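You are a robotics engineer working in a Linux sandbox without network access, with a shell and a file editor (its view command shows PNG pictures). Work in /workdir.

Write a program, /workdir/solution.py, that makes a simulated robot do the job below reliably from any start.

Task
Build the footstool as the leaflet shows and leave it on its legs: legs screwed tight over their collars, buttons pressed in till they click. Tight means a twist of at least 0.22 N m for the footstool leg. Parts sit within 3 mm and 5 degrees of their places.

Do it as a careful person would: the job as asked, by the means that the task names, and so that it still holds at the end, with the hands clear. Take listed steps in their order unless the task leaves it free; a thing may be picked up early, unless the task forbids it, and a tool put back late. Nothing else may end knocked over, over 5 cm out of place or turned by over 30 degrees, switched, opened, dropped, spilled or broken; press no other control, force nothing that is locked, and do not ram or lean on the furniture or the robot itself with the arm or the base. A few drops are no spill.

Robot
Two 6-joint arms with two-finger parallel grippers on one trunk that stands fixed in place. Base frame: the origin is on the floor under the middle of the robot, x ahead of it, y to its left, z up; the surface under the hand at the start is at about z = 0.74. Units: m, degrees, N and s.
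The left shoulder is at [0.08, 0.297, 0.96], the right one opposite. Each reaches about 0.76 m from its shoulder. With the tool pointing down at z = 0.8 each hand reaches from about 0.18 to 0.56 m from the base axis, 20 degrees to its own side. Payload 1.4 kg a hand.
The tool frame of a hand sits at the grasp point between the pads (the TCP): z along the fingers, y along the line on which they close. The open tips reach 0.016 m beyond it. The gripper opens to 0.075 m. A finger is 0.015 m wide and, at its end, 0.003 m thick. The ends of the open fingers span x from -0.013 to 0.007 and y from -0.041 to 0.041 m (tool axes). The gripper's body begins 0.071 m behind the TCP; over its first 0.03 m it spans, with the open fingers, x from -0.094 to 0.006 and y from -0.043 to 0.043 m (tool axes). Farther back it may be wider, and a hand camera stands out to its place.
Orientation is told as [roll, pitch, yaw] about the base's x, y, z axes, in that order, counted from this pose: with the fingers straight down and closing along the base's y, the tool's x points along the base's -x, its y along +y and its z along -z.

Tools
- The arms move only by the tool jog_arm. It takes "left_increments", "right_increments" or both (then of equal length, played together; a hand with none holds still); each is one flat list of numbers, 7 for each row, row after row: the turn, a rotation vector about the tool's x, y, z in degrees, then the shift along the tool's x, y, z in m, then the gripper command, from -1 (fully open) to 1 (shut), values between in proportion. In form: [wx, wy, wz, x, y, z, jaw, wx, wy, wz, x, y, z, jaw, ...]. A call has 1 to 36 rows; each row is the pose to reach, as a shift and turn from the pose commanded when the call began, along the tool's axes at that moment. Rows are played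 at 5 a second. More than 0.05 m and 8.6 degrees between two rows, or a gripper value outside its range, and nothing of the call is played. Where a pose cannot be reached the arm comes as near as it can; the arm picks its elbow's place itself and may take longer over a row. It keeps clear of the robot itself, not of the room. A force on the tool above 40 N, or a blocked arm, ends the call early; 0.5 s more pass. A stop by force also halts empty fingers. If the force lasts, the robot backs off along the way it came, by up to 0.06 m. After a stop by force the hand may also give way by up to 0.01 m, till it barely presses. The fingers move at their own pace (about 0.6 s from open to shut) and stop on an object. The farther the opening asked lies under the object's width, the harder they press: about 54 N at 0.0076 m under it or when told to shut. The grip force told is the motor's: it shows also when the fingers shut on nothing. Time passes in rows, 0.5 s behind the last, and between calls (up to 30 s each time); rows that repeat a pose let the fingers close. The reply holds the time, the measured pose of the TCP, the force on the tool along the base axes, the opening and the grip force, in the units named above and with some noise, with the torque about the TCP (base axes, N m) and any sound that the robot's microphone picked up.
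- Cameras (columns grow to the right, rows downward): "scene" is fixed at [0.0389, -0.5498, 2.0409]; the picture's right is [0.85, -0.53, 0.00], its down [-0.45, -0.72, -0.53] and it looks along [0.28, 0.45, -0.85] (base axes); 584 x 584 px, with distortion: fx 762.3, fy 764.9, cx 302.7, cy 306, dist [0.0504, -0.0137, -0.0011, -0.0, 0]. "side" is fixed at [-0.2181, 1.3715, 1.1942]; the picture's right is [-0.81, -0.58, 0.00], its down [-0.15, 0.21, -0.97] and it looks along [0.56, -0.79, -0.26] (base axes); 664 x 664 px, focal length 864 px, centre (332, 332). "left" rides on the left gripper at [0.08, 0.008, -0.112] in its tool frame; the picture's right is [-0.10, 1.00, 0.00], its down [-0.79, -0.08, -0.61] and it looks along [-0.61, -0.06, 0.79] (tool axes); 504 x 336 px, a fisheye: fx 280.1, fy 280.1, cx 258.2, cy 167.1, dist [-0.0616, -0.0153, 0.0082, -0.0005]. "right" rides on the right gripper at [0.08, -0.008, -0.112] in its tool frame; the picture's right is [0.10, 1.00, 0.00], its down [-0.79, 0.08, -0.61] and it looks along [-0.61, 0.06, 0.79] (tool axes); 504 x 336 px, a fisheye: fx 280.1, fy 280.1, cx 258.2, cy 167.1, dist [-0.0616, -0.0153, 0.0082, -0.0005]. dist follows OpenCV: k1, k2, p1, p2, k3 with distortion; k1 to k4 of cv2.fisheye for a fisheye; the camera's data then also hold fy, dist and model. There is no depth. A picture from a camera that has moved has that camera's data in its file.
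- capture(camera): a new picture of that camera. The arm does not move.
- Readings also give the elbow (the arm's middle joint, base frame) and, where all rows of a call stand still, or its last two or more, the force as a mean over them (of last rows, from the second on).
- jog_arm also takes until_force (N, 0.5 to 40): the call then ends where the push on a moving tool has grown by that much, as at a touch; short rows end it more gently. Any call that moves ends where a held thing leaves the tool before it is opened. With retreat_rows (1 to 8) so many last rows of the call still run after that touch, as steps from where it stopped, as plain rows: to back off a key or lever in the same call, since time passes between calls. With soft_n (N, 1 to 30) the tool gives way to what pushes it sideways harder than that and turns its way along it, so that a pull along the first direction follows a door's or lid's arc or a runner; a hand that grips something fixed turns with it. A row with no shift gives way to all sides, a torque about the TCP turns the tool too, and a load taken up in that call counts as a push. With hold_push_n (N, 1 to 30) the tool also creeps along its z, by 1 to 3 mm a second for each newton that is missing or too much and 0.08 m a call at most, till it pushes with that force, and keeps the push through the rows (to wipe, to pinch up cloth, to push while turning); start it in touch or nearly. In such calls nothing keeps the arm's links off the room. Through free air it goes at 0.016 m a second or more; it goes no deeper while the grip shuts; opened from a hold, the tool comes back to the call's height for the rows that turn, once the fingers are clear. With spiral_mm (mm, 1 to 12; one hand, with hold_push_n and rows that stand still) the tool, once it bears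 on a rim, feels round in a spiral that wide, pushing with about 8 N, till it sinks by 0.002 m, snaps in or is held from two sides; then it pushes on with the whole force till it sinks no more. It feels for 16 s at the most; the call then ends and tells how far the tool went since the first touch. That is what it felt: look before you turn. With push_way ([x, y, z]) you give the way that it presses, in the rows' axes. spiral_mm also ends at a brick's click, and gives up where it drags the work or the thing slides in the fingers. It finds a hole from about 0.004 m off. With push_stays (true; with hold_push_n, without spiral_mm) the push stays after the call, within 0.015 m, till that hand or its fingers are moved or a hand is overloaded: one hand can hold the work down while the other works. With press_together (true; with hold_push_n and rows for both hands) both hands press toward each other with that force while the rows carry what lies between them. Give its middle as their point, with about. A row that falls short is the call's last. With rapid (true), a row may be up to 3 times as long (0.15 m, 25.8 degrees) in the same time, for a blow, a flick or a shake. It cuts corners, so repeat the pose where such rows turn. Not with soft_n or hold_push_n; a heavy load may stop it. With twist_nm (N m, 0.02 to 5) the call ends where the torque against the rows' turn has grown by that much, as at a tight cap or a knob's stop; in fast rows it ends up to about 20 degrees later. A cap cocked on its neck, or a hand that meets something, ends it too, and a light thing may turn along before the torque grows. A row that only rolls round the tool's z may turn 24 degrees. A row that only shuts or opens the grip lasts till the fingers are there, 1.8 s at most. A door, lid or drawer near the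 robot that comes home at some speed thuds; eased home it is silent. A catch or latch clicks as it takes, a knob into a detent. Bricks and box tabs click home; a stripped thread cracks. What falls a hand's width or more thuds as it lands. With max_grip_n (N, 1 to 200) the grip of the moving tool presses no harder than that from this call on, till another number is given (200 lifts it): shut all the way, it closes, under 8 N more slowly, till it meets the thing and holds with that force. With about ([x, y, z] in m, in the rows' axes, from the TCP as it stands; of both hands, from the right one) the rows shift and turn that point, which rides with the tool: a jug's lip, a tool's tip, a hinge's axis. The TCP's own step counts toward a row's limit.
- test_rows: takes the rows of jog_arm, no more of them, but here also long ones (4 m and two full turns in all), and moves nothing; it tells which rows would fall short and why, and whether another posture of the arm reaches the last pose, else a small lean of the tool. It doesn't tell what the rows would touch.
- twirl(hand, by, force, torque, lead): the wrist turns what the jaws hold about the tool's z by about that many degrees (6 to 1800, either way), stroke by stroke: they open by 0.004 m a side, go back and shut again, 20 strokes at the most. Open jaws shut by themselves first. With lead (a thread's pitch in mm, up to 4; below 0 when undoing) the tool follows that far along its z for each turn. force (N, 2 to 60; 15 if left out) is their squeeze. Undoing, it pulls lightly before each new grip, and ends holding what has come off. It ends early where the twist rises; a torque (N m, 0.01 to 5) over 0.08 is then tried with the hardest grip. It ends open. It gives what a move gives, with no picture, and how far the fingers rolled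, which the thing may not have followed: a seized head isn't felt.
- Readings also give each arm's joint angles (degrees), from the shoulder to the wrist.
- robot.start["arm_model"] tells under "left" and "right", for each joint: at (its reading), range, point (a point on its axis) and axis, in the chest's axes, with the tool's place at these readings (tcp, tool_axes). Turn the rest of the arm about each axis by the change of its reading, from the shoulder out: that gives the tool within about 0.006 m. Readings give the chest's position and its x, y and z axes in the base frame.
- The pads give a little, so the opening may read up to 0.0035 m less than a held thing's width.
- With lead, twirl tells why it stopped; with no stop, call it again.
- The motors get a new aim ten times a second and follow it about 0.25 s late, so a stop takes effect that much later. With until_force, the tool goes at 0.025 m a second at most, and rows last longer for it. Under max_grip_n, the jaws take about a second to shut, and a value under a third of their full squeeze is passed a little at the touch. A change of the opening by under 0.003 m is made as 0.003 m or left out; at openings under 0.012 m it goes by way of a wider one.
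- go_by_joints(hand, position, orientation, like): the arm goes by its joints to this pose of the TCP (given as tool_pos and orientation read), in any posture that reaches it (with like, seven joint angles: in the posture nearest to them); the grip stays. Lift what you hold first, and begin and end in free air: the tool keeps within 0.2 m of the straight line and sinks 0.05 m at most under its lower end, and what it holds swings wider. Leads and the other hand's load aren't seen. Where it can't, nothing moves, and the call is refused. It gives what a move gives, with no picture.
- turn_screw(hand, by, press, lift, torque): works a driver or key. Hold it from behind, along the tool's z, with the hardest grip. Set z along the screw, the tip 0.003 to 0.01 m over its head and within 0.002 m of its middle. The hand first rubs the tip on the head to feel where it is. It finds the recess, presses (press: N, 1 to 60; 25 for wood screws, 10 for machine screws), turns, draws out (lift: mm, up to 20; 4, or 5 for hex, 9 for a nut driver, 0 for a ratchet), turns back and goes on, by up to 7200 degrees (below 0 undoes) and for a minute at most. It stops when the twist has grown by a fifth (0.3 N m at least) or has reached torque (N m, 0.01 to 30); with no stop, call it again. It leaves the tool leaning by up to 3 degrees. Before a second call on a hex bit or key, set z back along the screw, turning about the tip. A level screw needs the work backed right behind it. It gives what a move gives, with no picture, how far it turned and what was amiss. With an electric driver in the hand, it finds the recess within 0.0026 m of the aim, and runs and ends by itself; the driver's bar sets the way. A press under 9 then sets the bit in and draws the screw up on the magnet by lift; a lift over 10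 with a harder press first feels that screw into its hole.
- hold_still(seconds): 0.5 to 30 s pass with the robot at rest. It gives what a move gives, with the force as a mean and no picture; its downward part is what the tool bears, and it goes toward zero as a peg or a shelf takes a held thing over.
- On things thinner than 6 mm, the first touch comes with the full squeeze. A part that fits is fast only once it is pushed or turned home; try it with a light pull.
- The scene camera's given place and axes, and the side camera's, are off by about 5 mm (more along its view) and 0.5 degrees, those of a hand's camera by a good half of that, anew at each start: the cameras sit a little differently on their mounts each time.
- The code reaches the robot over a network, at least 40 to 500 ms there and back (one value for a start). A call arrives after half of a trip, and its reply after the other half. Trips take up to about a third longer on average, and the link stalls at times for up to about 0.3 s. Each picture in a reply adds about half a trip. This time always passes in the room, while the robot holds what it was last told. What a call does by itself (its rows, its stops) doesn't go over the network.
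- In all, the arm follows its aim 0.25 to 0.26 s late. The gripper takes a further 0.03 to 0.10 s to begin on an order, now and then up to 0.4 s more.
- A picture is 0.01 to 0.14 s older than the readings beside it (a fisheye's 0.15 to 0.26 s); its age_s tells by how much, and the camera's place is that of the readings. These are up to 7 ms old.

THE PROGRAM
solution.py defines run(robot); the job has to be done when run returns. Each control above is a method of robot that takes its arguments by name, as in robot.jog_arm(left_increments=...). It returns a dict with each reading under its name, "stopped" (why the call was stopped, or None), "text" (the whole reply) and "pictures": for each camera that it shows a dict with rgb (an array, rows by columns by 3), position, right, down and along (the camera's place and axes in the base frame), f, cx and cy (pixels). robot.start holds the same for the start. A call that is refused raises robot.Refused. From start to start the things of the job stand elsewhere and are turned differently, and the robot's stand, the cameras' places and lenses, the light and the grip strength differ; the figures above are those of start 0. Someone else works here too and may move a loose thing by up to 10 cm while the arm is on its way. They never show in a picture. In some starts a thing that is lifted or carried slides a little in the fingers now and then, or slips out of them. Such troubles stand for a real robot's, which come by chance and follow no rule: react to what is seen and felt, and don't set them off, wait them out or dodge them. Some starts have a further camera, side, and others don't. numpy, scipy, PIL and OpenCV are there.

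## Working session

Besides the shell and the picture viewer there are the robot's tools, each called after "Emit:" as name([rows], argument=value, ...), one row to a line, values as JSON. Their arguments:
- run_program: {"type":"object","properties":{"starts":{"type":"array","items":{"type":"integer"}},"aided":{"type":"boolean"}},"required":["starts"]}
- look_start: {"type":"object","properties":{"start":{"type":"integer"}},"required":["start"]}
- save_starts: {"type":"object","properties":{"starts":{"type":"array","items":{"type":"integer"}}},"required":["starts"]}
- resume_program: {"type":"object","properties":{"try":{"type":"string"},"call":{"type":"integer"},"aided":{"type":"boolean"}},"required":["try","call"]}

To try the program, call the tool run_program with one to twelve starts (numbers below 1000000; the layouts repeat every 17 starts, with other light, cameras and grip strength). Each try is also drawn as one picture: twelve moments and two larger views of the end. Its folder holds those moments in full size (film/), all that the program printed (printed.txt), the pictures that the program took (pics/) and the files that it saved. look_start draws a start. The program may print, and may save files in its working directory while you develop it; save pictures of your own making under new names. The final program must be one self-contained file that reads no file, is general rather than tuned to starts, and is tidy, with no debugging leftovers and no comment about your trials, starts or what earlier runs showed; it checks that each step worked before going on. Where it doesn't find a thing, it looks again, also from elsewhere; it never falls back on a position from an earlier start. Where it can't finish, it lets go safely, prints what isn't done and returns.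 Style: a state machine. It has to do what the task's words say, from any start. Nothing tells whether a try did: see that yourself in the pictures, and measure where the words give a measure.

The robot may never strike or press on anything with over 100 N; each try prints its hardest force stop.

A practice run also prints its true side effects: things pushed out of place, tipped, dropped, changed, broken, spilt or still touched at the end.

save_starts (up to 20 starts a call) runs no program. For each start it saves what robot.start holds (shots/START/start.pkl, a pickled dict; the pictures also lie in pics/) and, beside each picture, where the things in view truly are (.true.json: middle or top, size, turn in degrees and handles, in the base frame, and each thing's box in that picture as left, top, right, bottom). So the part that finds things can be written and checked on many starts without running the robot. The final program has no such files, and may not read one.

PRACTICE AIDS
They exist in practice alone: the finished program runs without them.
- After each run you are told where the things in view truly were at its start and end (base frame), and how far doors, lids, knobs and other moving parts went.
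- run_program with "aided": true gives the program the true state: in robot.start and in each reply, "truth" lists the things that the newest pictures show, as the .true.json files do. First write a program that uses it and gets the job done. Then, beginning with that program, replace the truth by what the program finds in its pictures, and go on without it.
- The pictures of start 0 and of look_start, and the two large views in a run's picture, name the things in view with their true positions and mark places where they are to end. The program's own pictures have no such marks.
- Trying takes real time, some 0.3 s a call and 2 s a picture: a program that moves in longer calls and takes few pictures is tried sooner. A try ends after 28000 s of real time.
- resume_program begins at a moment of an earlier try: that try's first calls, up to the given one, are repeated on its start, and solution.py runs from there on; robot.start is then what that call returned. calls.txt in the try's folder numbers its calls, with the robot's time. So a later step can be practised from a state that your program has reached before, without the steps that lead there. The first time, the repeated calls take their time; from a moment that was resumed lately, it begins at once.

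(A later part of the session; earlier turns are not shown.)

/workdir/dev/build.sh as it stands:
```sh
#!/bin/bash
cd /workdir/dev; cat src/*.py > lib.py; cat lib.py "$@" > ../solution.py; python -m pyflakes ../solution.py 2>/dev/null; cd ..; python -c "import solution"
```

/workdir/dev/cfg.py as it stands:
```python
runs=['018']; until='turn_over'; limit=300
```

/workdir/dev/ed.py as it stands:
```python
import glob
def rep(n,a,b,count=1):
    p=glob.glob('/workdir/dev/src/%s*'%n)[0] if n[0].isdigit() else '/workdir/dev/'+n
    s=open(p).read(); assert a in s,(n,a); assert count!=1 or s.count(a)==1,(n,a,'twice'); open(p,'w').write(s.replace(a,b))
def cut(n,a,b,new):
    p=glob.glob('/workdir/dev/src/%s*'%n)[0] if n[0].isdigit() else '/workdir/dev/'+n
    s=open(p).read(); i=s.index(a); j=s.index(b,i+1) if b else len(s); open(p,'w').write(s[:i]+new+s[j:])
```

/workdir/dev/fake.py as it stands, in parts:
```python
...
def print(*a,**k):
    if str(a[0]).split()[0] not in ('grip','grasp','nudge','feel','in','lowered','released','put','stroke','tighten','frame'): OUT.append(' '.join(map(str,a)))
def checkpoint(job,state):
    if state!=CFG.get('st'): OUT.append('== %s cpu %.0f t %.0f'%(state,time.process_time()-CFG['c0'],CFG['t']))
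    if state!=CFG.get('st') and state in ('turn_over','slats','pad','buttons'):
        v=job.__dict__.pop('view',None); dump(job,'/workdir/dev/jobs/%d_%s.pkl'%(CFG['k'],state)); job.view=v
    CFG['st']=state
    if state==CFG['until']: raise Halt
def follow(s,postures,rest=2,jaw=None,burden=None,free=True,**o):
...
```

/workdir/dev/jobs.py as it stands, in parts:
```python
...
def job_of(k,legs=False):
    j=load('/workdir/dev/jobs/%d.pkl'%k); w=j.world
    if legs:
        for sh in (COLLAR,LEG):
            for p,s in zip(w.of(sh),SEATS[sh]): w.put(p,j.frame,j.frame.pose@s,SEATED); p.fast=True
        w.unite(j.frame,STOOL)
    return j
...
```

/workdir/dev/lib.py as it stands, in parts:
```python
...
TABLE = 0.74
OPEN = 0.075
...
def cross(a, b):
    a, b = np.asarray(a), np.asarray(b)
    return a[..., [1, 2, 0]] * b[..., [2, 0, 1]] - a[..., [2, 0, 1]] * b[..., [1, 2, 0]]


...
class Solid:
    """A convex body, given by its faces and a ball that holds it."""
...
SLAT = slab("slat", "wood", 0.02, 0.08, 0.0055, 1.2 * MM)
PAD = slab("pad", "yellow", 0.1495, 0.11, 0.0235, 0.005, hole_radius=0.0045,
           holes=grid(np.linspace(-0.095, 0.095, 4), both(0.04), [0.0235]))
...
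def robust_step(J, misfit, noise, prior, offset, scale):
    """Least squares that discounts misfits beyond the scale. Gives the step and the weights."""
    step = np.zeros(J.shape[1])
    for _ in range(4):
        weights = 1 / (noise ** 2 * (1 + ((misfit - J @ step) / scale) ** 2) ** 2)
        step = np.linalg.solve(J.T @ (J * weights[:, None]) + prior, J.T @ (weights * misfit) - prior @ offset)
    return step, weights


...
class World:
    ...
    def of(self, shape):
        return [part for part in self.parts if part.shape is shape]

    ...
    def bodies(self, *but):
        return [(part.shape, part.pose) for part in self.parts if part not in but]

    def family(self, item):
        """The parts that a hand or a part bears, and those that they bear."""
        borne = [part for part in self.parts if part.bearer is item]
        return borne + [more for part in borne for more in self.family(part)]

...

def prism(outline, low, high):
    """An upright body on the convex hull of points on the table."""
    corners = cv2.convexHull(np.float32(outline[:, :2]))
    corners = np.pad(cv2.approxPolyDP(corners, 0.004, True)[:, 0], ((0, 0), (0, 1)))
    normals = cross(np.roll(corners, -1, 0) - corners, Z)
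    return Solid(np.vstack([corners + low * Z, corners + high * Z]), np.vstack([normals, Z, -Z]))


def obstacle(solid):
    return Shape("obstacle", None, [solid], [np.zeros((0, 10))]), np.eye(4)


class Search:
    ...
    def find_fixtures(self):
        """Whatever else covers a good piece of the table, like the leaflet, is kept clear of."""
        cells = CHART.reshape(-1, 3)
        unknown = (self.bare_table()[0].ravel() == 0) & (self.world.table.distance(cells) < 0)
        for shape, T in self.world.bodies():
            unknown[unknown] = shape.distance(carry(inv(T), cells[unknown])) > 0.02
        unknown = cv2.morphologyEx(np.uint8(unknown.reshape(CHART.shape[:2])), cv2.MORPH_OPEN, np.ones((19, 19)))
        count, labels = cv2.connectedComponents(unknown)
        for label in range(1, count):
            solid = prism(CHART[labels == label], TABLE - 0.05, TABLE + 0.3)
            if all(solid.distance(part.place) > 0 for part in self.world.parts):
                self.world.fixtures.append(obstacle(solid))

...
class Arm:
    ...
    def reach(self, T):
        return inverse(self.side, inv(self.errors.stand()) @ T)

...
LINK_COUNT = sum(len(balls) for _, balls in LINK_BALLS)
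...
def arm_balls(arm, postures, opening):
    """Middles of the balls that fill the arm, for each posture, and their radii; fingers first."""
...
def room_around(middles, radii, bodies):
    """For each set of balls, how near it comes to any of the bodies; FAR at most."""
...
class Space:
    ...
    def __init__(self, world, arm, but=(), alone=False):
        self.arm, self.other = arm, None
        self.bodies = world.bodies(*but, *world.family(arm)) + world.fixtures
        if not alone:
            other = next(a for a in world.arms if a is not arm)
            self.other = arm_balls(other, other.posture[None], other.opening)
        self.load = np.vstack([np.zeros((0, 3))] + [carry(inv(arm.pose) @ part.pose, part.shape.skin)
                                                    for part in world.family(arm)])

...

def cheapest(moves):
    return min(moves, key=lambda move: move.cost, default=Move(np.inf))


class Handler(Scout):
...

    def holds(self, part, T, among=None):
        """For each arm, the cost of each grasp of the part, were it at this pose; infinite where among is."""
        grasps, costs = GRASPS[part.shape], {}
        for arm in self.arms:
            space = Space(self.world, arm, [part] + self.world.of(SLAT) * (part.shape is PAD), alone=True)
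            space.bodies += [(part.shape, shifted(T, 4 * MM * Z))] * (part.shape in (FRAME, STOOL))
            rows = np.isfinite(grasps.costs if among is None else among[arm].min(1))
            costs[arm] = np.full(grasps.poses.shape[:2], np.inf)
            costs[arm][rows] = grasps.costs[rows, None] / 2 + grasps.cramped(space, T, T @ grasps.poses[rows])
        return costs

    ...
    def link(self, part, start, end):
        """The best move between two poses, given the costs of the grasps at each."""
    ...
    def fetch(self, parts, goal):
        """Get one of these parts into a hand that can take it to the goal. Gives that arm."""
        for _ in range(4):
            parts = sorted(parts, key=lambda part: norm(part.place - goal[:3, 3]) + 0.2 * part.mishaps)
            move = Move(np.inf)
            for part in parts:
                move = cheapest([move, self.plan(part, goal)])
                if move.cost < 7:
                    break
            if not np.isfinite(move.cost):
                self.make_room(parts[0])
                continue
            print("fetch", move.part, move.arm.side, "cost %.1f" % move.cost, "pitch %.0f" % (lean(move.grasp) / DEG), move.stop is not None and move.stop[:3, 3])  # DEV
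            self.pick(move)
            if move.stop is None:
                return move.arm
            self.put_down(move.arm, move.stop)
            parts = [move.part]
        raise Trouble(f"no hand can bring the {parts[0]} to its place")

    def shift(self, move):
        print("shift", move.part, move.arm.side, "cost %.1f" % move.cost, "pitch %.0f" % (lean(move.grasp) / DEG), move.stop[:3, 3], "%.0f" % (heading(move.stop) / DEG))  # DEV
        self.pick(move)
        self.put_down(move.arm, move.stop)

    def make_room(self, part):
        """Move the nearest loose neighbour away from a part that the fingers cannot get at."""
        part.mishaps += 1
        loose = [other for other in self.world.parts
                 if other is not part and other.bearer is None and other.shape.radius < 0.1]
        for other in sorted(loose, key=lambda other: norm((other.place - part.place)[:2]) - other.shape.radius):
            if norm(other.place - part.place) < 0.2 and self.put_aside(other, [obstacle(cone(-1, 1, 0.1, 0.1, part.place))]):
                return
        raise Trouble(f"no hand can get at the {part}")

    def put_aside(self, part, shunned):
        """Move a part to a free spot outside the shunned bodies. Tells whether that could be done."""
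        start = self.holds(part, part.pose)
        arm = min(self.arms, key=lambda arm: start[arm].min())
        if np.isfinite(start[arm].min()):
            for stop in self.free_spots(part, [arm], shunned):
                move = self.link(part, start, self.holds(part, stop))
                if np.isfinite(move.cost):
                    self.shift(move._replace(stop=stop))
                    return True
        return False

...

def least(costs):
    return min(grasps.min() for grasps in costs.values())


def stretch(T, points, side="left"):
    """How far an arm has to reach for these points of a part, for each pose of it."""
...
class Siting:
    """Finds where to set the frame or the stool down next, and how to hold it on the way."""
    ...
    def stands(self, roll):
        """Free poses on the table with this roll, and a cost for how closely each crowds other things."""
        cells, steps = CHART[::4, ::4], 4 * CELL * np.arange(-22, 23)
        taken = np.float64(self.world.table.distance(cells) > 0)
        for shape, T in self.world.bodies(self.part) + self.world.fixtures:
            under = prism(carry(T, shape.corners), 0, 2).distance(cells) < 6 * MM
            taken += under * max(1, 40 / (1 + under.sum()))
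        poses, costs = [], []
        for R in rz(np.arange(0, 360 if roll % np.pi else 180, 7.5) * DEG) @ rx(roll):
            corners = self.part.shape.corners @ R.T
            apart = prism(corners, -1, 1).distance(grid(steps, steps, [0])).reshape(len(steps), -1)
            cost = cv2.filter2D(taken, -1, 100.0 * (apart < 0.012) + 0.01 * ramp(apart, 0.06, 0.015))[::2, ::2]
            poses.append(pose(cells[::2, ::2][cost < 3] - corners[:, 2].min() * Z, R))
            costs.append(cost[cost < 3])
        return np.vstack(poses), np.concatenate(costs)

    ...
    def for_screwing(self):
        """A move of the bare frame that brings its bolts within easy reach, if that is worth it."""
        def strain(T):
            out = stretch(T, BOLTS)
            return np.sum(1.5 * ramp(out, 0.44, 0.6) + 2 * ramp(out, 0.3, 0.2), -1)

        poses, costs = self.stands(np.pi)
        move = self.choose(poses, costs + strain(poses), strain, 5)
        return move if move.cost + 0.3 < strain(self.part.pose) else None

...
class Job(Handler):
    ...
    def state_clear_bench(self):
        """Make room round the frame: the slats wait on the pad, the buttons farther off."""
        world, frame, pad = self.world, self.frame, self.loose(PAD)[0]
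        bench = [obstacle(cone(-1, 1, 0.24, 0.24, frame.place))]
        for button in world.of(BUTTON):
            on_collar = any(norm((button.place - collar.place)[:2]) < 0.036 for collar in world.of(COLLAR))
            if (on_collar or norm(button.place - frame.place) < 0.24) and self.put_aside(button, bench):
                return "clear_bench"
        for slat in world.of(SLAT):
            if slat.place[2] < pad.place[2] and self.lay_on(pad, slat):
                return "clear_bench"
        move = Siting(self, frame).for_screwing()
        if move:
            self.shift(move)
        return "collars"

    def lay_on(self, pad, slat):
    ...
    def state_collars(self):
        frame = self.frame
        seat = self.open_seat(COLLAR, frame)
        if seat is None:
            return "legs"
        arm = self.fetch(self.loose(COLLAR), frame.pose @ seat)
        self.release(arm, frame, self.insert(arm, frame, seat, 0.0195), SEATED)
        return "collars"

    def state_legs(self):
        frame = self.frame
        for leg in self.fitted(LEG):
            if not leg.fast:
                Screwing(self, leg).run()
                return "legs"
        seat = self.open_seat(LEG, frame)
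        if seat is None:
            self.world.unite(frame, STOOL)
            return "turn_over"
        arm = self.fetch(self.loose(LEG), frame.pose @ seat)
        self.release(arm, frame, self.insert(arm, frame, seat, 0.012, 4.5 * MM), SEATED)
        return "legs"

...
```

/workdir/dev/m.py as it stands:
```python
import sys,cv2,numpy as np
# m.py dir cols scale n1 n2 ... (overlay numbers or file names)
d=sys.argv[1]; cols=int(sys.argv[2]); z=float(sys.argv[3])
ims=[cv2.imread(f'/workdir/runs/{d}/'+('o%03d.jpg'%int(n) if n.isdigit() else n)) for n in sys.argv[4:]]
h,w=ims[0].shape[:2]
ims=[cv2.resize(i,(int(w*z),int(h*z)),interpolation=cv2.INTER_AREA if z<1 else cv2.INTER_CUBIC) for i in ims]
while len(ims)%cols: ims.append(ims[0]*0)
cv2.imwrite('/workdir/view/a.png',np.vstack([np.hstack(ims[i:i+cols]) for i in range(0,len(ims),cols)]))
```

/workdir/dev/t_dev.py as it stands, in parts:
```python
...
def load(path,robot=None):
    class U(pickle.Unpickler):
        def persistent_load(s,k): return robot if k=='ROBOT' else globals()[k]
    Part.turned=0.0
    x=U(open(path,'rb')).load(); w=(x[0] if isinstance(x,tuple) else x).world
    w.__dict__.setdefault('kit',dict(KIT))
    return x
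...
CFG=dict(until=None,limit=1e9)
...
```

```bash
cd /workdir/dev; python - <<'E'
from ed import *
cut('60','    def make_room(self, part):','    def put_aside(','''    def make_room(self, part):
        """Move a loose neighbour away if it badly hinders the best grasp of a part. Tells whether it did."""
        small = [other for other in self.world.parts
                 if other is not part and other.bearer is None and other.shape.radius < 0.1]
        free = self.holds(part, part.pose, but=small)
        if not least(free) + 2.5 < least(self.holds(part, part.pose)) + part.mishaps:
            return False
        move = self.link(part, free, free)
        middles, radii = arm_balls(move.arm, move.arm.reach(part.pose @ move.grasp)[None], OPEN)
        rooms = {other: room_around(middles, radii, [(other.shape, other.pose)])[0] for other in small}
        shunned = [obstacle(prism(middles[0, :-LINK_COUNT], 0, 1))]
        return any(rooms[other] < 0.015 and self.put_aside(other, shunned) for other in sorted(small, key=rooms.get))

''')
rep('60','''    def holds(self, part, T, among=None):''','''    def holds(self, part, T, among=None, but=()):''')
rep('60','''[part] + self.world.of(SLAT) * (part.shape is PAD), alone''','''[part, *but] + self.world.of(SLAT) * (part.shape is PAD), alone''')
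rep('60','''        for _ in range(4):
            parts = sorted(''','''        for _ in range(6):
            parts = sorted(''')
rep('60','''            if not np.isfinite(move.cost):
                self.make_room(parts[0])
                continue
''','''            if move.cost > 7 and self.make_room(move.part or parts[0]):
                continue
            if not np.isfinite(move.cost):
                break
''')
rep('70','''def least(costs):
    return min(grasps.min() for grasps in costs.values())


''','')
rep('60','''def cheapest(moves):''','''def least(costs):
    return min(grasps.min() for grasps in costs.values())


def cheapest(moves):''')
rep('70','move.cost + 0.3 < strain','move.cost + 0.6 < strain')
E
./build.sh t_dev.py; cat > sum1.sh <<'E'
for k in ${@:-$(seq 0 16)}; do echo "--- $k b$(grep -c 'shift button' /tmp/dry$k.txt) s$(grep -c 'shift slat' /tmp/dry$k.txt) relay $(grep '^fetch' /tmp/dry$k.txt | grep -vc False) pitches $(grep '^screw' /tmp/dry$k.txt | awk '{printf "%s%d:%d ",substr($2,1,1),$3,$4-$5}') $(grep '== turn' /tmp/dry$k.txt)"; grep -v '^fetch\|^screw\|^==\|shift button\|shift slat' /tmp/dry$k.txt | cut -c1-120 | head -4; done
E
UNTIL=turn_over python fake.py; bash sum1.sh
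```

```text
--- 0 b3 s2 relay 3 pitches l-26:140 l-18:155 l0:220 l10:230  == turn_over cpu 8 t 825
--- 1 b1 s1 relay 3 pitches l-10:190 l-10:210 l10:230 l10:230  == turn_over cpu 8 t 758
shift frame at [0.472, 0.217, 0.752] left cost 0.6 pitch 180 [0.42 0.23 0.75] 82
--- 2 b2 s2 relay 2 pitches l-10:170 l-10:180 l10:230 l10:230  == turn_over cpu 7 t 779
shift frame at [0.502, 0.332, 0.752] left cost 0.7 pitch 180 [0.42 0.31 0.75] 90
--- 3 b2 s2 relay 2 pitches r-10:175 l-10:205 r0:220 l10:235  == turn_over cpu 7 t 751
--- 4 b1 s2 relay 2 pitches r-34:135 l0:215 r0:220 l10:235  == turn_over cpu 10 t 763
--- 5 b2 s1 relay 3 pitches l-26:160 l-10:205 l10:230 l10:235  == turn_over cpu 7 t 801
shift frame at [0.447, 0.148, 0.752] left cost 1.2 pitch 180 [0.42 0.19 0.75] 68
--- 6 b2 s2 relay 1 pitches r-26:150 l-18:160 r0:220 l10:235  == turn_over cpu 10 t 758
--- 7 b4 s2 relay 3 pitches l-34:135 l-26:135 l0:220 l0:220  == turn_over cpu 8 t 922
--- 8 b4 s2 relay 4 pitches l-10:205 l0:220 l10:230 l10:240  == turn_over cpu 9 t 897
shift frame at [0.515, 0.117, 0.753] left cost 1.7 pitch 180 [0.42 0.14 0.75] 82
shift leg at [0.62, -0.163, 0.805] right cost 0.9 pitch 44 [ 0.55 -0.1   0.8 ] -0
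--- 9 b1 s2 relay 2 pitches l-10:210 l0:220 l10:235 l10:235  == turn_over cpu 10 t 701
--- 10 b1 s2 relay 6 pitches l-10:210 l-10:210 l10:235 l10:235  == turn_over cpu 7 t 879
shift frame at [0.519, 0.21, 0.753] left cost 1.2 pitch 160 [0.42 0.23 0.75] 82
--- 11 b2 s0 relay 2 pitches l-58:135 l-10:180 l10:235 l10:235  == turn_over cpu 13 t 770
shift frame at [0.35, 0.227, 0.753] left cost 0.7 pitch 180 [0.42 0.26 0.75] 82
--- 12 b1 s2 relay 3 pitches l-10:210 l0:215 l10:235 l10:235  == turn_over cpu 9 t 776
shift frame at [0.498, 0.231, 0.753] left cost 1.2 pitch 170 [0.39 0.19 0.75] 75
--- 13 b1 s1 relay 3 pitches l-26:135 r-10:210 l10:230 l10:235  == turn_over cpu 9 t 800
shift frame at [0.392, 0.122, 0.753] left cost 1.0 pitch 180 [0.39 0.14 0.75] 60
--- 14 b2 s1 relay 3 pitches l-18:150 l-10:210 l0:225 l10:235  == turn_over cpu 7 t 808
shift frame at [0.537, 0.109, 0.752] left cost 1.4 pitch 180 [0.42 0.19 0.75] 82
--- 15 b1 s2 relay 3 pitches r-58:105 l-58:115 l-10:185 l-10:210  == turn_over cpu 8 t 880
--- 16 b1 s2 relay 3 pitches l-10:200 l-10:200 l10:230 l10:230  == turn_over cpu 7 t 790
shift frame at [0.481, 0.226, 0.752] left cost 0.8 pitch 170 [0.42 0.31 0.75] 90
```

```bash
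cd /workdir/dev; cp ../view/a.png ../view/b.png; python - <<'E'
import cv2,glob,numpy as np
ims=[cv2.imread(glob.glob('/workdir/shots/%d/pics/*scene.png'%k)[0]) for k in (11,15)]
cv2.imwrite('/workdir/view/a.png',np.hstack(ims))
E
```

```text
(no output)
```

View /workdir/view/a.png

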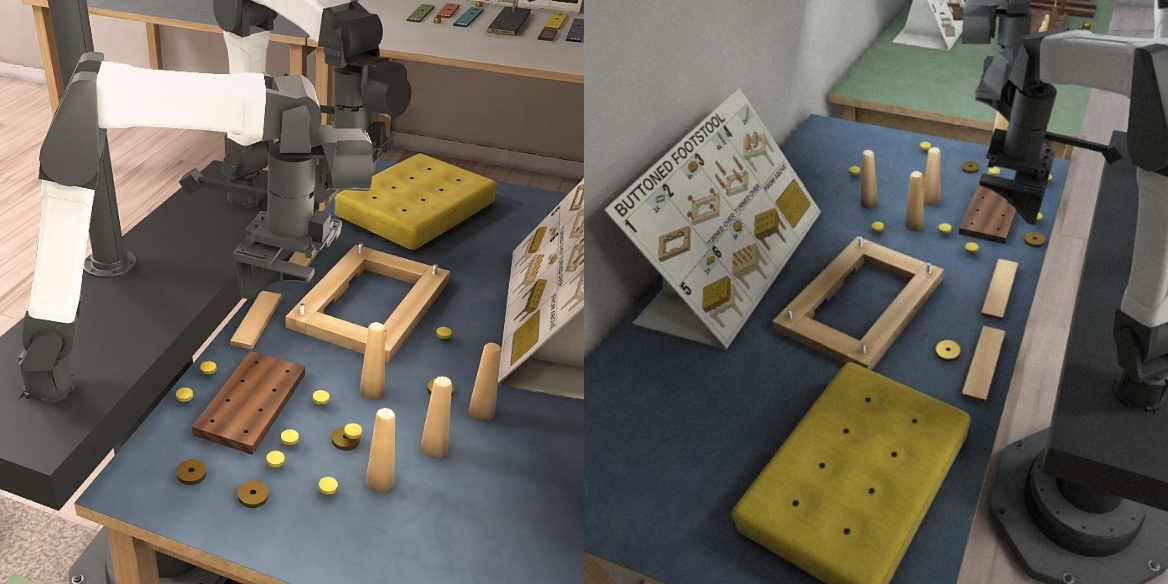

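View /workdir/view/b.png

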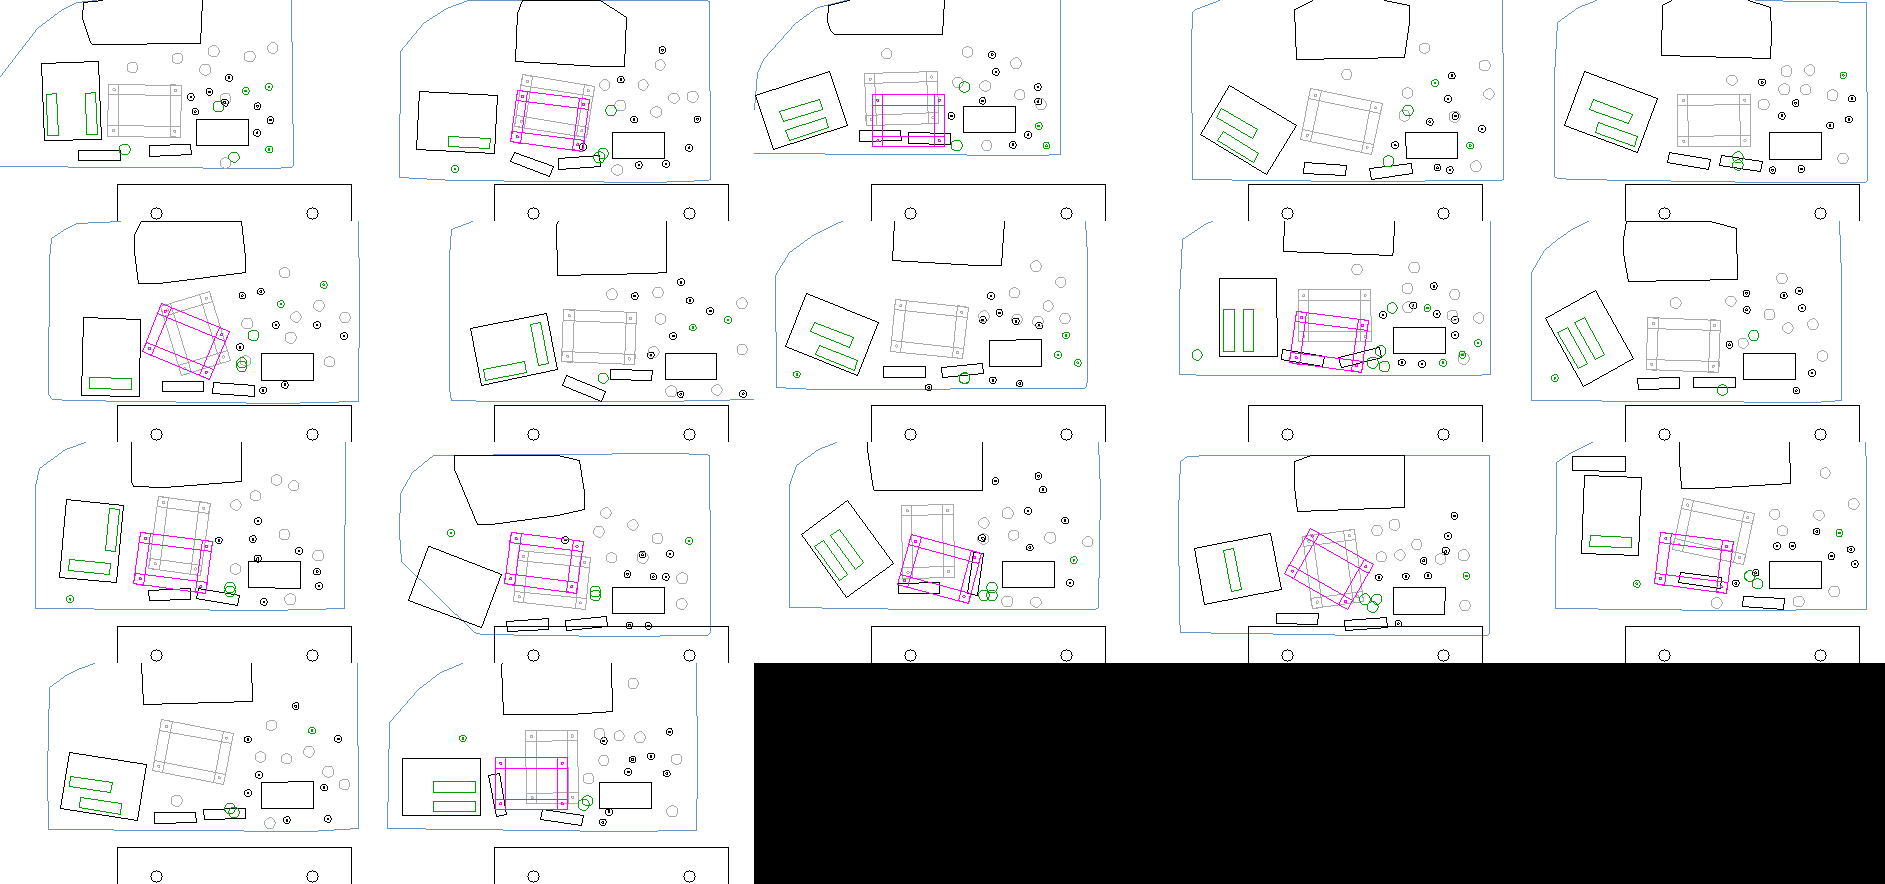

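```bash
cd /workdir/dev; python - <<'E'
import json,glob
for k in (0,3,11,15):
    t=json.load(open(glob.glob('/workdir/shots/%d/pics/*scene*.true.json'%k)[0]))
    t=t if isinstance(t,list) else t.get('things',t)
    for x in t:
        if 'leaf' in str(x.get('name','')): print(k,{a:b for a,b in x.items() if a!='box'})
E
python - <<'E'
from ed import *
rep('35',"""def prism(outline, low, high):
    \"\"\"An upright body on the convex hull of points on the table.\"\"\"
""","""def prism(outline, low, high, up=Z):
    \"\"\"A body that rises from the convex hull of points on the table.\"\"\"
""")
rep('35',"""    normals = cross(np.roll(corners, -1, 0) - corners, Z)
    return Solid(np.vstack([corners + low * Z, corners + high * Z]), np.vstack([normals, Z, -Z]))""","""    normals, corners = cross(np.roll(corners, -1, 0) - corners, up), corners + low * Z
    return Solid(np.vstack([corners, corners + (high - low) * up]), np.vstack([normals, Z, -Z]))""")
rep('35',"""\"\"\"Whatever else covers a good piece of the table, like the leaflet, is kept clear of.\"\"\"""","""\"\"\"What else covers a good piece of the table is the leaflet, which leans back. It is kept clear of.\"\"\"""")
rep('35',"TABLE - 0.05, TABLE + 0.3)","TABLE, TABLE + 0.3, Z + 0.3 * X)")
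rep('90',"""        move = Siting(self, frame).for_screwing()
        if move:
            self.shift(move)
        return "collars"
""","""        return "collars"
""")
rep('90',"""        if seat is None:
            return "legs"
""","""        if seat is None:
            return "draw_near"
""")
rep('90',"""    def state_legs(self):""","""    def state_draw_near(self):
        move = Siting(self, self.frame).for_screwing()
        if move:
            self.shift(move)
        return "legs"

    def state_legs(self):""")
rep('70',"self.world.bodies(self.part) + self.world.fixtures","self.world.bodies(self.part, *self.world.family(self.part)) + self.world.fixtures")
rep('50',"world.bodies(*but, *world.family(arm)) + world.fixtures","world.bodies(*but, *(part for item in (arm, *but) for part in world.family(item))) + world.fixtures")
rep('fake.py',"    if state==CFG['until']: raise Halt","    CFG['n']=CFG.get('n',0)*(state==CFG.get('s0'))+1; CFG['s0']=state\n    if state==CFG['until'] or state=='turn_over' and CFG['n']>4: raise Halt")
E
./build.sh t_dev.py;  UNTIL=turn_over python fake.py; bash sum1.sh
```

```text
--- 0 b3 s2 relay 3 pitches l-26:140 l-18:155 l0:220 l10:230  == turn_over cpu 8 t 825
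--- 1 b1 s1 relay 3 pitches l-10:205 l-10:205 l10:230 l10:235  == turn_over cpu 7 t 751
shift frame at [0.472, 0.217, 0.752] left cost 0.6 pitch 180 [0.39 0.16 0.75] 68
--- 2 b2 s2 relay 3 pitches l-10:170 l-10:180 l10:230 l10:230  == turn_over cpu 7 t 813
shift frame at [0.502, 0.332, 0.752] left cost 0.7 pitch 180 [0.42 0.31 0.75] 90
--- 3 b2 s2 relay 2 pitches r-10:175 l-10:205 r0:220 l10:235  == turn_over cpu 7 t 751
--- 4 b1 s2 relay 2 pitches r-34:135 l0:215 r0:220 l10:235  == turn_over cpu 9 t 763
--- 5 b2 s1 relay 3 pitches l-26:160 l-10:205 l10:230 l10:235  == turn_over cpu 6 t 802
shift frame at [0.447, 0.148, 0.752] left cost 1.2 pitch 180 [0.42 0.19 0.75] 68
--- 6 b2 s2 relay 1 pitches r-26:150 l-18:160 r0:220 l10:235  == turn_over cpu 10 t 758
--- 7 b4 s2 relay 3 pitches l-34:135 l-26:135 l0:220 l0:220  == turn_over cpu 8 t 922
--- 8 b4 s2 relay 4 pitches l-10:205 l0:220 l10:230 l10:240  == turn_over cpu 9 t 883
shift leg at [0.62, -0.163, 0.805] right cost 0.8 pitch 40 [ 0.34 -0.03  0.8 ] -0
shift frame at [0.515, 0.117, 0.753] left cost 1.8 pitch 180 [0.42 0.14 0.75] 82
--- 9 b1 s2 relay 2 pitches l-10:210 l0:220 l10:235 l10:235  == turn_over cpu 10 t 701
--- 10 b1 s2 relay 5 pitches l-10:210 l-10:210 l10:235 l10:235  == turn_over cpu 7 t 835
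shift frame at [0.519, 0.21, 0.753] left cost 1.2 pitch 160 [0.42 0.23 0.75] 82
--- 11 b2 s0 relay 2 pitches l-18:160 l-50:130 l10:230 l10:235  == turn_over cpu 8 t 768
shift frame at [0.35, 0.227, 0.753] left cost 0.8 pitch 180 [0.42 0.23 0.75] 82
--- 12 b1 s2 relay 3 pitches l-10:210 l0:215 l10:235 l10:235  == turn_over cpu 8 t 771
shift frame at [0.498, 0.231, 0.753] left cost 1.1 pitch 170 [0.39 0.19 0.75] 75
--- 13 b1 s1 relay 1 pitches l-26:135 r-10:210 l10:230 l10:235  == turn_over cpu 9 t 736
shift frame at [0.392, 0.122, 0.753] left cost 1.0 pitch 180 [0.39 0.14 0.75] 60
--- 14 b2 s1 relay 3 pitches l-10:195 l-10:195 l10:235 l10:235  == turn_over cpu 8 t 816
shift frame at [0.537, 0.109, 0.752] left cost 1.0 pitch 180 [0.39 0.16 0.75] 68
--- 15 b1 s2 relay 3 pitches r-10:195 l-10:165 l10:235 l10:235  == turn_over cpu 8 t 791
shift frame at [0.537, 0.159, 0.753] left cost 0.8 pitch 180 [0.39 0.16 0.75] 68
--- 16 b1 s2 relay 2 pitches l-10:200 l-10:200 l10:230 l10:230  == turn_over cpu 6 t 754
shift frame at [0.481, 0.226, 0.752] left cost 0.8 pitch 170 [0.42 0.31 0.75] 90
```

```bash
cd /workdir/dev; python - <<'E'
from ed import *
rep('jobs.py',"    if legs:\n","    w.fixtures[1:]=[obstacle(prism(s.corners,TABLE,TABLE+.3,Z+.3*X)) for s,_ in w.fixtures[1:]]\n    if legs:\n")
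E
UNTIL=turn_over python fake.py; bash sum1.sh 11; time BEGIN=turn_over UNTIL=slats python fake.py; for k in $(seq 0 16); do echo "--- $k"; grep -v '== turn\|== slats' /tmp/dry$k.txt | cut -c1-130|sed 's/shift stool at .[^]]*]//'; done
```

```text
--- 11 b2 s0 relay 2 pitches l-18:160 l-10:180 l10:230 l10:235  == turn_over cpu 7 t 739
shift frame at [0.35, 0.227, 0.753] left cost 0.8 pitch 180 [0.42 0.23 0.75] 82
--- 0
 left cost 3.3 pitch 149 [0.54 0.4  0.84] -173
 left cost 6.0 pitch 32 [0.44 0.33 0.89] 165
turn_over: the left arm cannot reach [0.53 0.39 0.97]
turn_over: the left arm cannot reach [0.53 0.41 0.97]
turn_over: the left arm cannot reach [0.53 0.41 0.97]
== end cpu 8 t 53
--- 1
 right cost 1.5 pitch 142 [0.42 0.19 0.84] -142
 left cost 23.8 pitch 17 [0.44 0.21 0.89] 112
rest 23.383509388819412 [ 0.09  0.4   9.77 13.12]
== end cpu 11 t 83
--- 2
 right cost 3.3 pitch 136 [0.44 0.31 0.84] -165
 left cost 6.1 pitch 38 [0.46 0.26 0.89] 15
rest 4.604429380851509 [0.32 0.65 2.06 1.57]
== end cpu 8 t 84
--- 3
 right cost 0.8 pitch 149 [0.44 0.07 0.84] -173
 left cost 7.0 pitch 26 [0.39 0.14 0.89] 165
rest 6.344292718005595 [0.06 0.27 0.33 5.69]
== end cpu 9 t 82
--- 4
 right cost 0.9 pitch 149 [0.42 0.11 0.84] -173
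 left cost 2.9 pitch 26 [0.39 0.14 0.89] 0
rest 2.0030186904977847 [0.1  0.27 0.37 1.26]
== end cpu 9 t 82
--- 5
 right cost 1.4 pitch 136 [0.44 0.11 0.84] -150
 left cost 16.3 pitch 17 [0.39 0.19 0.89] 82
rest 15.890490888255515 [ 0.    1.93  0.54 13.42]
== end cpu 11 t 85
--- 6
 right cost 0.7 pitch 149 [0.42 0.02 0.84] 180
 left cost 9.1 pitch 26 [0.34 0.04 0.89] 75
rest 8.645126636720658 [0.   0.94 0.47 7.23]
== end cpu 10 t 83
--- 7
 right cost 1.6 pitch 136 [0.44 0.19 0.84] -135
 left cost 5.1 pitch 26 [0.42 0.23 0.89] 172
rest 4.0050496697863895 [0.04 0.38 0.66 2.93]
== end cpu 11 t 83
--- 8
 right cost 1.1 pitch 142 [0.49 0.11 0.84] -165
 left cost 6.3 pitch 26 [0.46 0.14 0.89] 120
rest 5.537407225382078 [0.57 0.47 0.57 3.92]
== end cpu 8 t 83
--- 9
 right cost 1.5 pitch 142 [0.42 0.19 0.84] -142
 left cost 8.3 pitch 17 [0.37 0.16 0.89] 82
rest 7.9149916951756545 [0.14 0.79 0.69 6.3 ]
== end cpu 11 t 84
--- 10
 right cost 1.5 pitch 136 [0.46 0.16 0.84] -165
 left cost 14.7 pitch 26 [0.42 0.21 0.89] 120
rest 14.286010828215336 [ 0.02  0.37  0.82 13.08]
== end cpu 11 t 84
--- 11
 right cost 1.6 pitch 136 [0.56 0.02 0.84] -173
 left cost 16.3 pitch 20 [0.42 0.28 0.89] 0
rest 15.54951176539452 [0.15 9.67 3.64 2.08]
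== end cpu 19 t 84
--- 12
 right cost 1.3 pitch 136 [0.46 0.14 0.84] -142
turn_over: the right arm finds no free way
 right cost 2.0 pitch 136 [0.46 0.14 0.84] -142
turn_over: the right arm finds no free way
 right cost 2.4 pitch 142 [0.46 0.14 0.84] -142
 left cost 6.8 pitch 38 [0.44 0.23 0.89] 172
== end cpu 17 t 82
--- 13
 right cost 1.2 pitch 142 [0.42 0.11 0.84] -173
turn_over: the right arm finds no free way
 right cost 2.0 pitch 142 [0.44 0.09 0.84] 180
turn_over: the right arm finds no free way
 right cost 2.5 pitch 142 [0.39 0.11 0.84] -158
turn_over: the right arm finds no free way
 right cost 3.0 pitch 142 [0.39 0.14 0.84] -150
turn_over: the right arm finds no free way
== end cpu 18 t 8
--- 14
 right cost 1.2 pitch 142 [0.44 0.14 0.84] -165
turn_over: the right arm finds no free way
 right cost 1.8 pitch 142 [0.42 0.11 0.84] -158
turn_over: the right arm finds no free way
 right cost 2.3 pitch 142 [0.44 0.14 0.84] -165
turn_over: the right arm finds no free way
 right cost 2.8 pitch 142 [0.46 0.11 0.84] -173
turn_over: the right arm finds no free way
== end cpu 16 t 7
--- 15
 right cost 1.3 pitch 142 [0.49 0.14 0.84] -158
turn_over: the right arm finds no free way
 right cost 1.9 pitch 142 [0.49 0.19 0.84] -158
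turn_over: the right arm finds no free way
 right cost 2.4 pitch 142 [0.44 0.19 0.84] -142
turn_over: the right arm finds no free way
 right cost 3.1 pitch 142 [0.49 0.19 0.84] -158
turn_over: the right arm finds no free way
== end cpu 16 t 7
--- 16
 right cost 2.3 pitch 136 [0.44 0.26 0.84] -158
 left cost 6.8 pitch 26 [0.42 0.23 0.89] 120
rest 6.180221458256838 [0.   0.38 0.47 5.33]
== end cpu 8 t 84
real	1m45.281s
user	3m18.989s
sys	0m2.291s
```

```bash
cd /workdir/dev; ls ../runs; grep -l -i snap ../runs/*/printed.txt ../runs/*/log.txt
```

```text
002_start0
004_start1
004_start4
004_start5
004_start9
005_start0
005_start10
005_start11
005_start12
005_start13
005_start14
005_start16
005_start2
005_start3
005_start6
005_start7
005_start8
006_start4
006_start9
007_start9
008_start9
009_start9
010_start9
011_start9
012_start9
013_start9
014_start9
015_start14
015_start3
015_start9
016_start9
017_start9
018_start1
018_start14
018_start15
018_start4
018_start5
018_start9
019_start14
../runs/014_start9/printed.txt
```

```bash
cd /workdir; cut -c1-200 runs/014_start9/printed.txt | tail -42; ls runs/014_start9 runs/014_start9/pics | tr '\n' ' '
```

```text
see 1  hand corr [ 0.81 -0.05 -0.94  0.06  0.16  0.1 ] but:0.95/31
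  nudge [ -2.71   0.13 -14.07]
  nudge [ -1.76   0.91 -14.34]
  nudge [ -0.08   0.04 -13.24]
  nudge [-2.74  1.36 -2.  ]
  nudge [-1.67  1.08 -1.68]
  nudge [ 0.58 -0.22 -0.88]
grasp miss [ 0.58 -0.22 -0.88]
grip 0.025 12.7
see 2  hand corr [ 0.1  -0.27 -0.   -0.08  0.01 -0.08] but:0.93/5
see 3  hand corr [-0.3   0.55  0.37  0.2   0.02  0.19] but:0.96/3
see 4  hand corr [-0.05 -0.11  0.01  0.03  0.03 -0.03] but:0.96/2
see 5  hand corr [ 0.19 -0.06  0.11 -0.03 -0.07  0.01] but:0.89/1
in hand [ -3.38   0.17 -12.22] lean 0.5052743079694627
  nudge [ -0.07  -0.77 -19.37]
  nudge [  1.63   0.16 -18.44]
  nudge [  1.68   0.18 -17.52]
  nudge [ -0.57  -1.01 -17.8 ]
  nudge [  1.45   0.55 -16.36]
SAVED button at call 63
down [-0.33 -0.18  5.69] [ 0.3 -0.2  1.6]
see 6  hand corr [-0.17  0.11  0.21  0.02  0.01  0.02] but:0.93/1
wig [-0.31 -0.05  3.64] [ 1.7 -1.4  4. ]
see 7  hand corr [ 0.24 -0.22  0.   -0.04 -0.03 -0.06] but:0.93/1
see 8  hand corr [-0.55  0.28 -0.03  0.01  0.06  0.09] 
[-0.25 -0.93  3.09]
  nudge [  3.68   0.46 -18.52]
  nudge [ -1.17  -0.95 -19.57]
  nudge [  1.19   1.36 -19.28]
  nudge [  0.17   0.97 -19.58]
  nudge [  0.15   0.86 -19.86]
0 [-0.57 -1.51 -4.8 ] [ 0. -1.  3.] {'stopped': None, 'time': 166.2} [{'name': 'footstool button', 'centre': [0.367, 0.505, 0.796], 'size': [0.026, 0.026, 0.022], 'yaw': -117.0, 'tilt': 0, 'foot_top_z
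5 [-0.28 -1.94 -4.07] [-1.1 -1.2  7.3] {'stopped': None, 'time': 168.0} [{'name': 'footstool button', 'centre': [0.367, 0.506, 0.796], 'size': [0.026, 0.026, 0.022], 'yaw': -117.0, 'tilt': 1, 'foot_to
10 [-0.21 -2.32 -3.17] [-1.3  0.1 14. ] {'stopped': None, 'time': 169.8, 'heard': 'snap'} [{'name': 'footstool button', 'centre': [0.367, 0.505, 0.795], 'size': [0.026, 0.026, 0.022], 'yaw': -117.0, '
15 [-0.23 -2.21 -3.02] [-0.7 -1.  19. ] {'stopped': None, 'time': 171.4} [{'name': 'footstool button', 'centre': [0.367, 0.505, 0.795], 'size': [0.026, 0.026, 0.022], 'yaw': -117.0, 'tilt': 0, 'foot_t
20 [2.41 4.16 0.79] [-1.6 -1.4 23.2] {'stopped': None, 'time': 173.0} [{'name': 'footstool button', 'centre': [0.366, 0.5, 0.793], 'size': [0.026, 0.026, 0.022], 'yaw': -118.0, 'tilt': 6, 'foot_top_z'
25 [2.93 4.67 3.26] [-1.  -1.9 24.9] {'stopped': None, 'time': 174.8} [{'name': 'footstool button', 'centre': [0.366, 0.5, 0.793], 'size': [0.026, 0.026, 0.022], 'yaw': -118.0, 'tilt': 6, 'foot_top_z'
see 9  hand corr [ 0.4  -0.14  0.21 -0.02 -0.07 -0.07] 
```

```bash
cd /workdir; python dev/m.py 014_start9 2 .6 o005.png o006.png o007.png o009.png; ls runs/013_start9 runs/012_start9 | tr '\n' ' '
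```

```text
runs/012_start9: calls.txt film film.png o001.png o002.png pics printed.txt solution.py  runs/013_start9: calls.txt film film.png o001.png o002.png o003.png o004.png pics printed.txt solution.py under.pkl 
```

View /workdir/view/a.png

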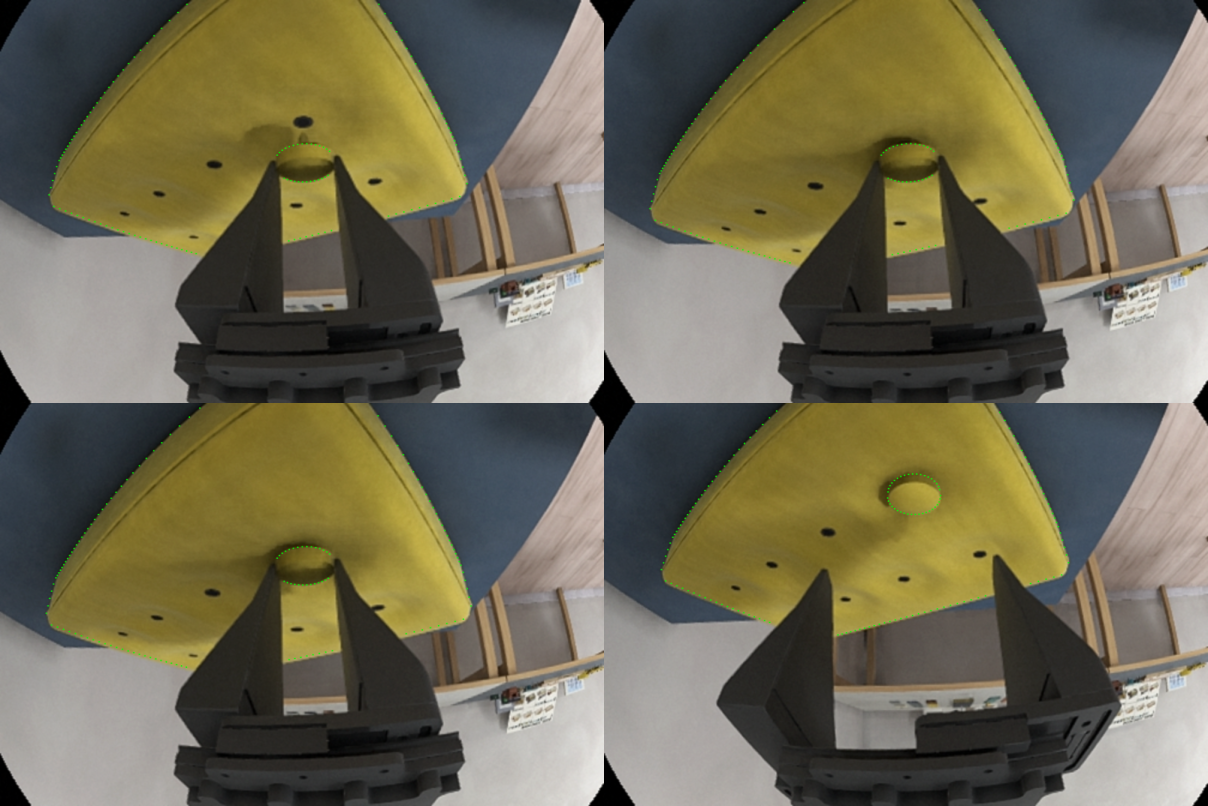

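```bash
cd /workdir; cut -c1-170 runs/013_start9/printed.txt | tail -22; cut -c1-170 runs/012_start9/printed.txt | tail -22
```

```text
see 1  hand corr [ 0.36 -0.38  0.28  0.07 -0.06 -0.06] pad:0.93/4
[[ 0.93 -0.37 -0.03 -0.04]
 [ 0.02 -0.04  1.   -0.  ]
 [-0.37 -0.93 -0.03 -0.09]
 [ 0.    0.    0.    1.  ]] [-0.06  0.56 -1.38  1.13  1.22  1.11]
see 2  hand corr [ 0.06 -0.21  0.01 -0.   -0.   -0.02] pad:0.86/1
[-0.07 -0.15 -0.53  0.28  0.42  0.26] [ 519.31  544.82 1028.01] 2.836690435216699
see 3  hand corr [-0.31  0.03 -0.38 -0.05  0.08  0.02] !pad:0.19/-1
[ 519.31  544.82 1028.01] 2.836690435216699 [{'name': 'footstool pad', 'centre': [0.523, 0.545, 1.043], 'size': [0.3, 0.22, 0.055], 'yaw': 0.0, 'tilt': 11, 'foot_top_z': 
see 4  hand corr [-0.1   0.08  1.57  0.14 -0.17  0.05] !pad:0.11/-1
[ 519.32  544.84 1028.01] 2.839554119083628 [{'name': 'footstool pad', 'centre': [0.523, 0.545, 1.043], 'size': [0.3, 0.22, 0.055], 'yaw': 0.0, 'tilt': 11, 'foot_top_z': 
Traceback (most recent call last):
  File "solution.py", line 1581, in run
    R.swing(*Space(w,R).route(PARK*[-1,1,1,1,1,1],.075))
             ~~~~~~~~~~~~~~~~^^^^^^^^^^^^^^^^^^^^^^^^^^
  File "solution.py", line 1348, in route
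    raise Trouble(f"the {arm.side} arm finds no free way")
<run_path>.Trouble: the right arm finds no free way
left_joint angles: [2.8, 33.2, 0.0, 106.9, -52.4, 160.3, -95.0]
left_elbow: [0.2239, 0.292, 
Traceback (most recent call last):
  File "solution.py", line 1579, in run
    h.travel(R,placed(*P)); h.look(R); v=R.look(); v.arm=None; V.append(v.__dict__); robot.hold_still(seconds=.5); print(pad.place/MM,lean(pad.pose)/DEG,[t for t in robot
    ~~~~~~~~^^^^^^^^^^^^^^
  File "solution.py", line 1406, in travel
    arm.swing(*route, jaw=opening)
    ~~~~~~~~~^^^^^^^^^^^^^^^^^^^^^
  File "solution.py", line 1230, in swing
    self.follow(np.array([np.interp(at, rows, joint) for joint in path.T]).T, **options)
    ~~~~~~~~~~~^^^^^^^^^^^^^^^^^^^^^^^^^^^^^^^^^^^^^^^^^^^^^^^^^^^^^^^^^^^^^^^^^^^^^^^^^
  File "solution.py", line 1168, in follow
    self.send(aims + aims[-1:] * rest, [*jaws] + [jaws[-1]] * rest, **options)
    ~~~~~~~~~^^^^^^^^^^^^^^^^^^^^^^^^^^^^^^^^^^^^^^^^^^^^^^^^^^^^^^^^^^^^^^^^^
  File "solution.py", line 1139, in send
    raise Trouble(f"the {self.side} arm was stopped: {self.reply['stopped'] or 'out of reach'}")
<run_path>.Trouble: the right arm was stopped: out of reach
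```

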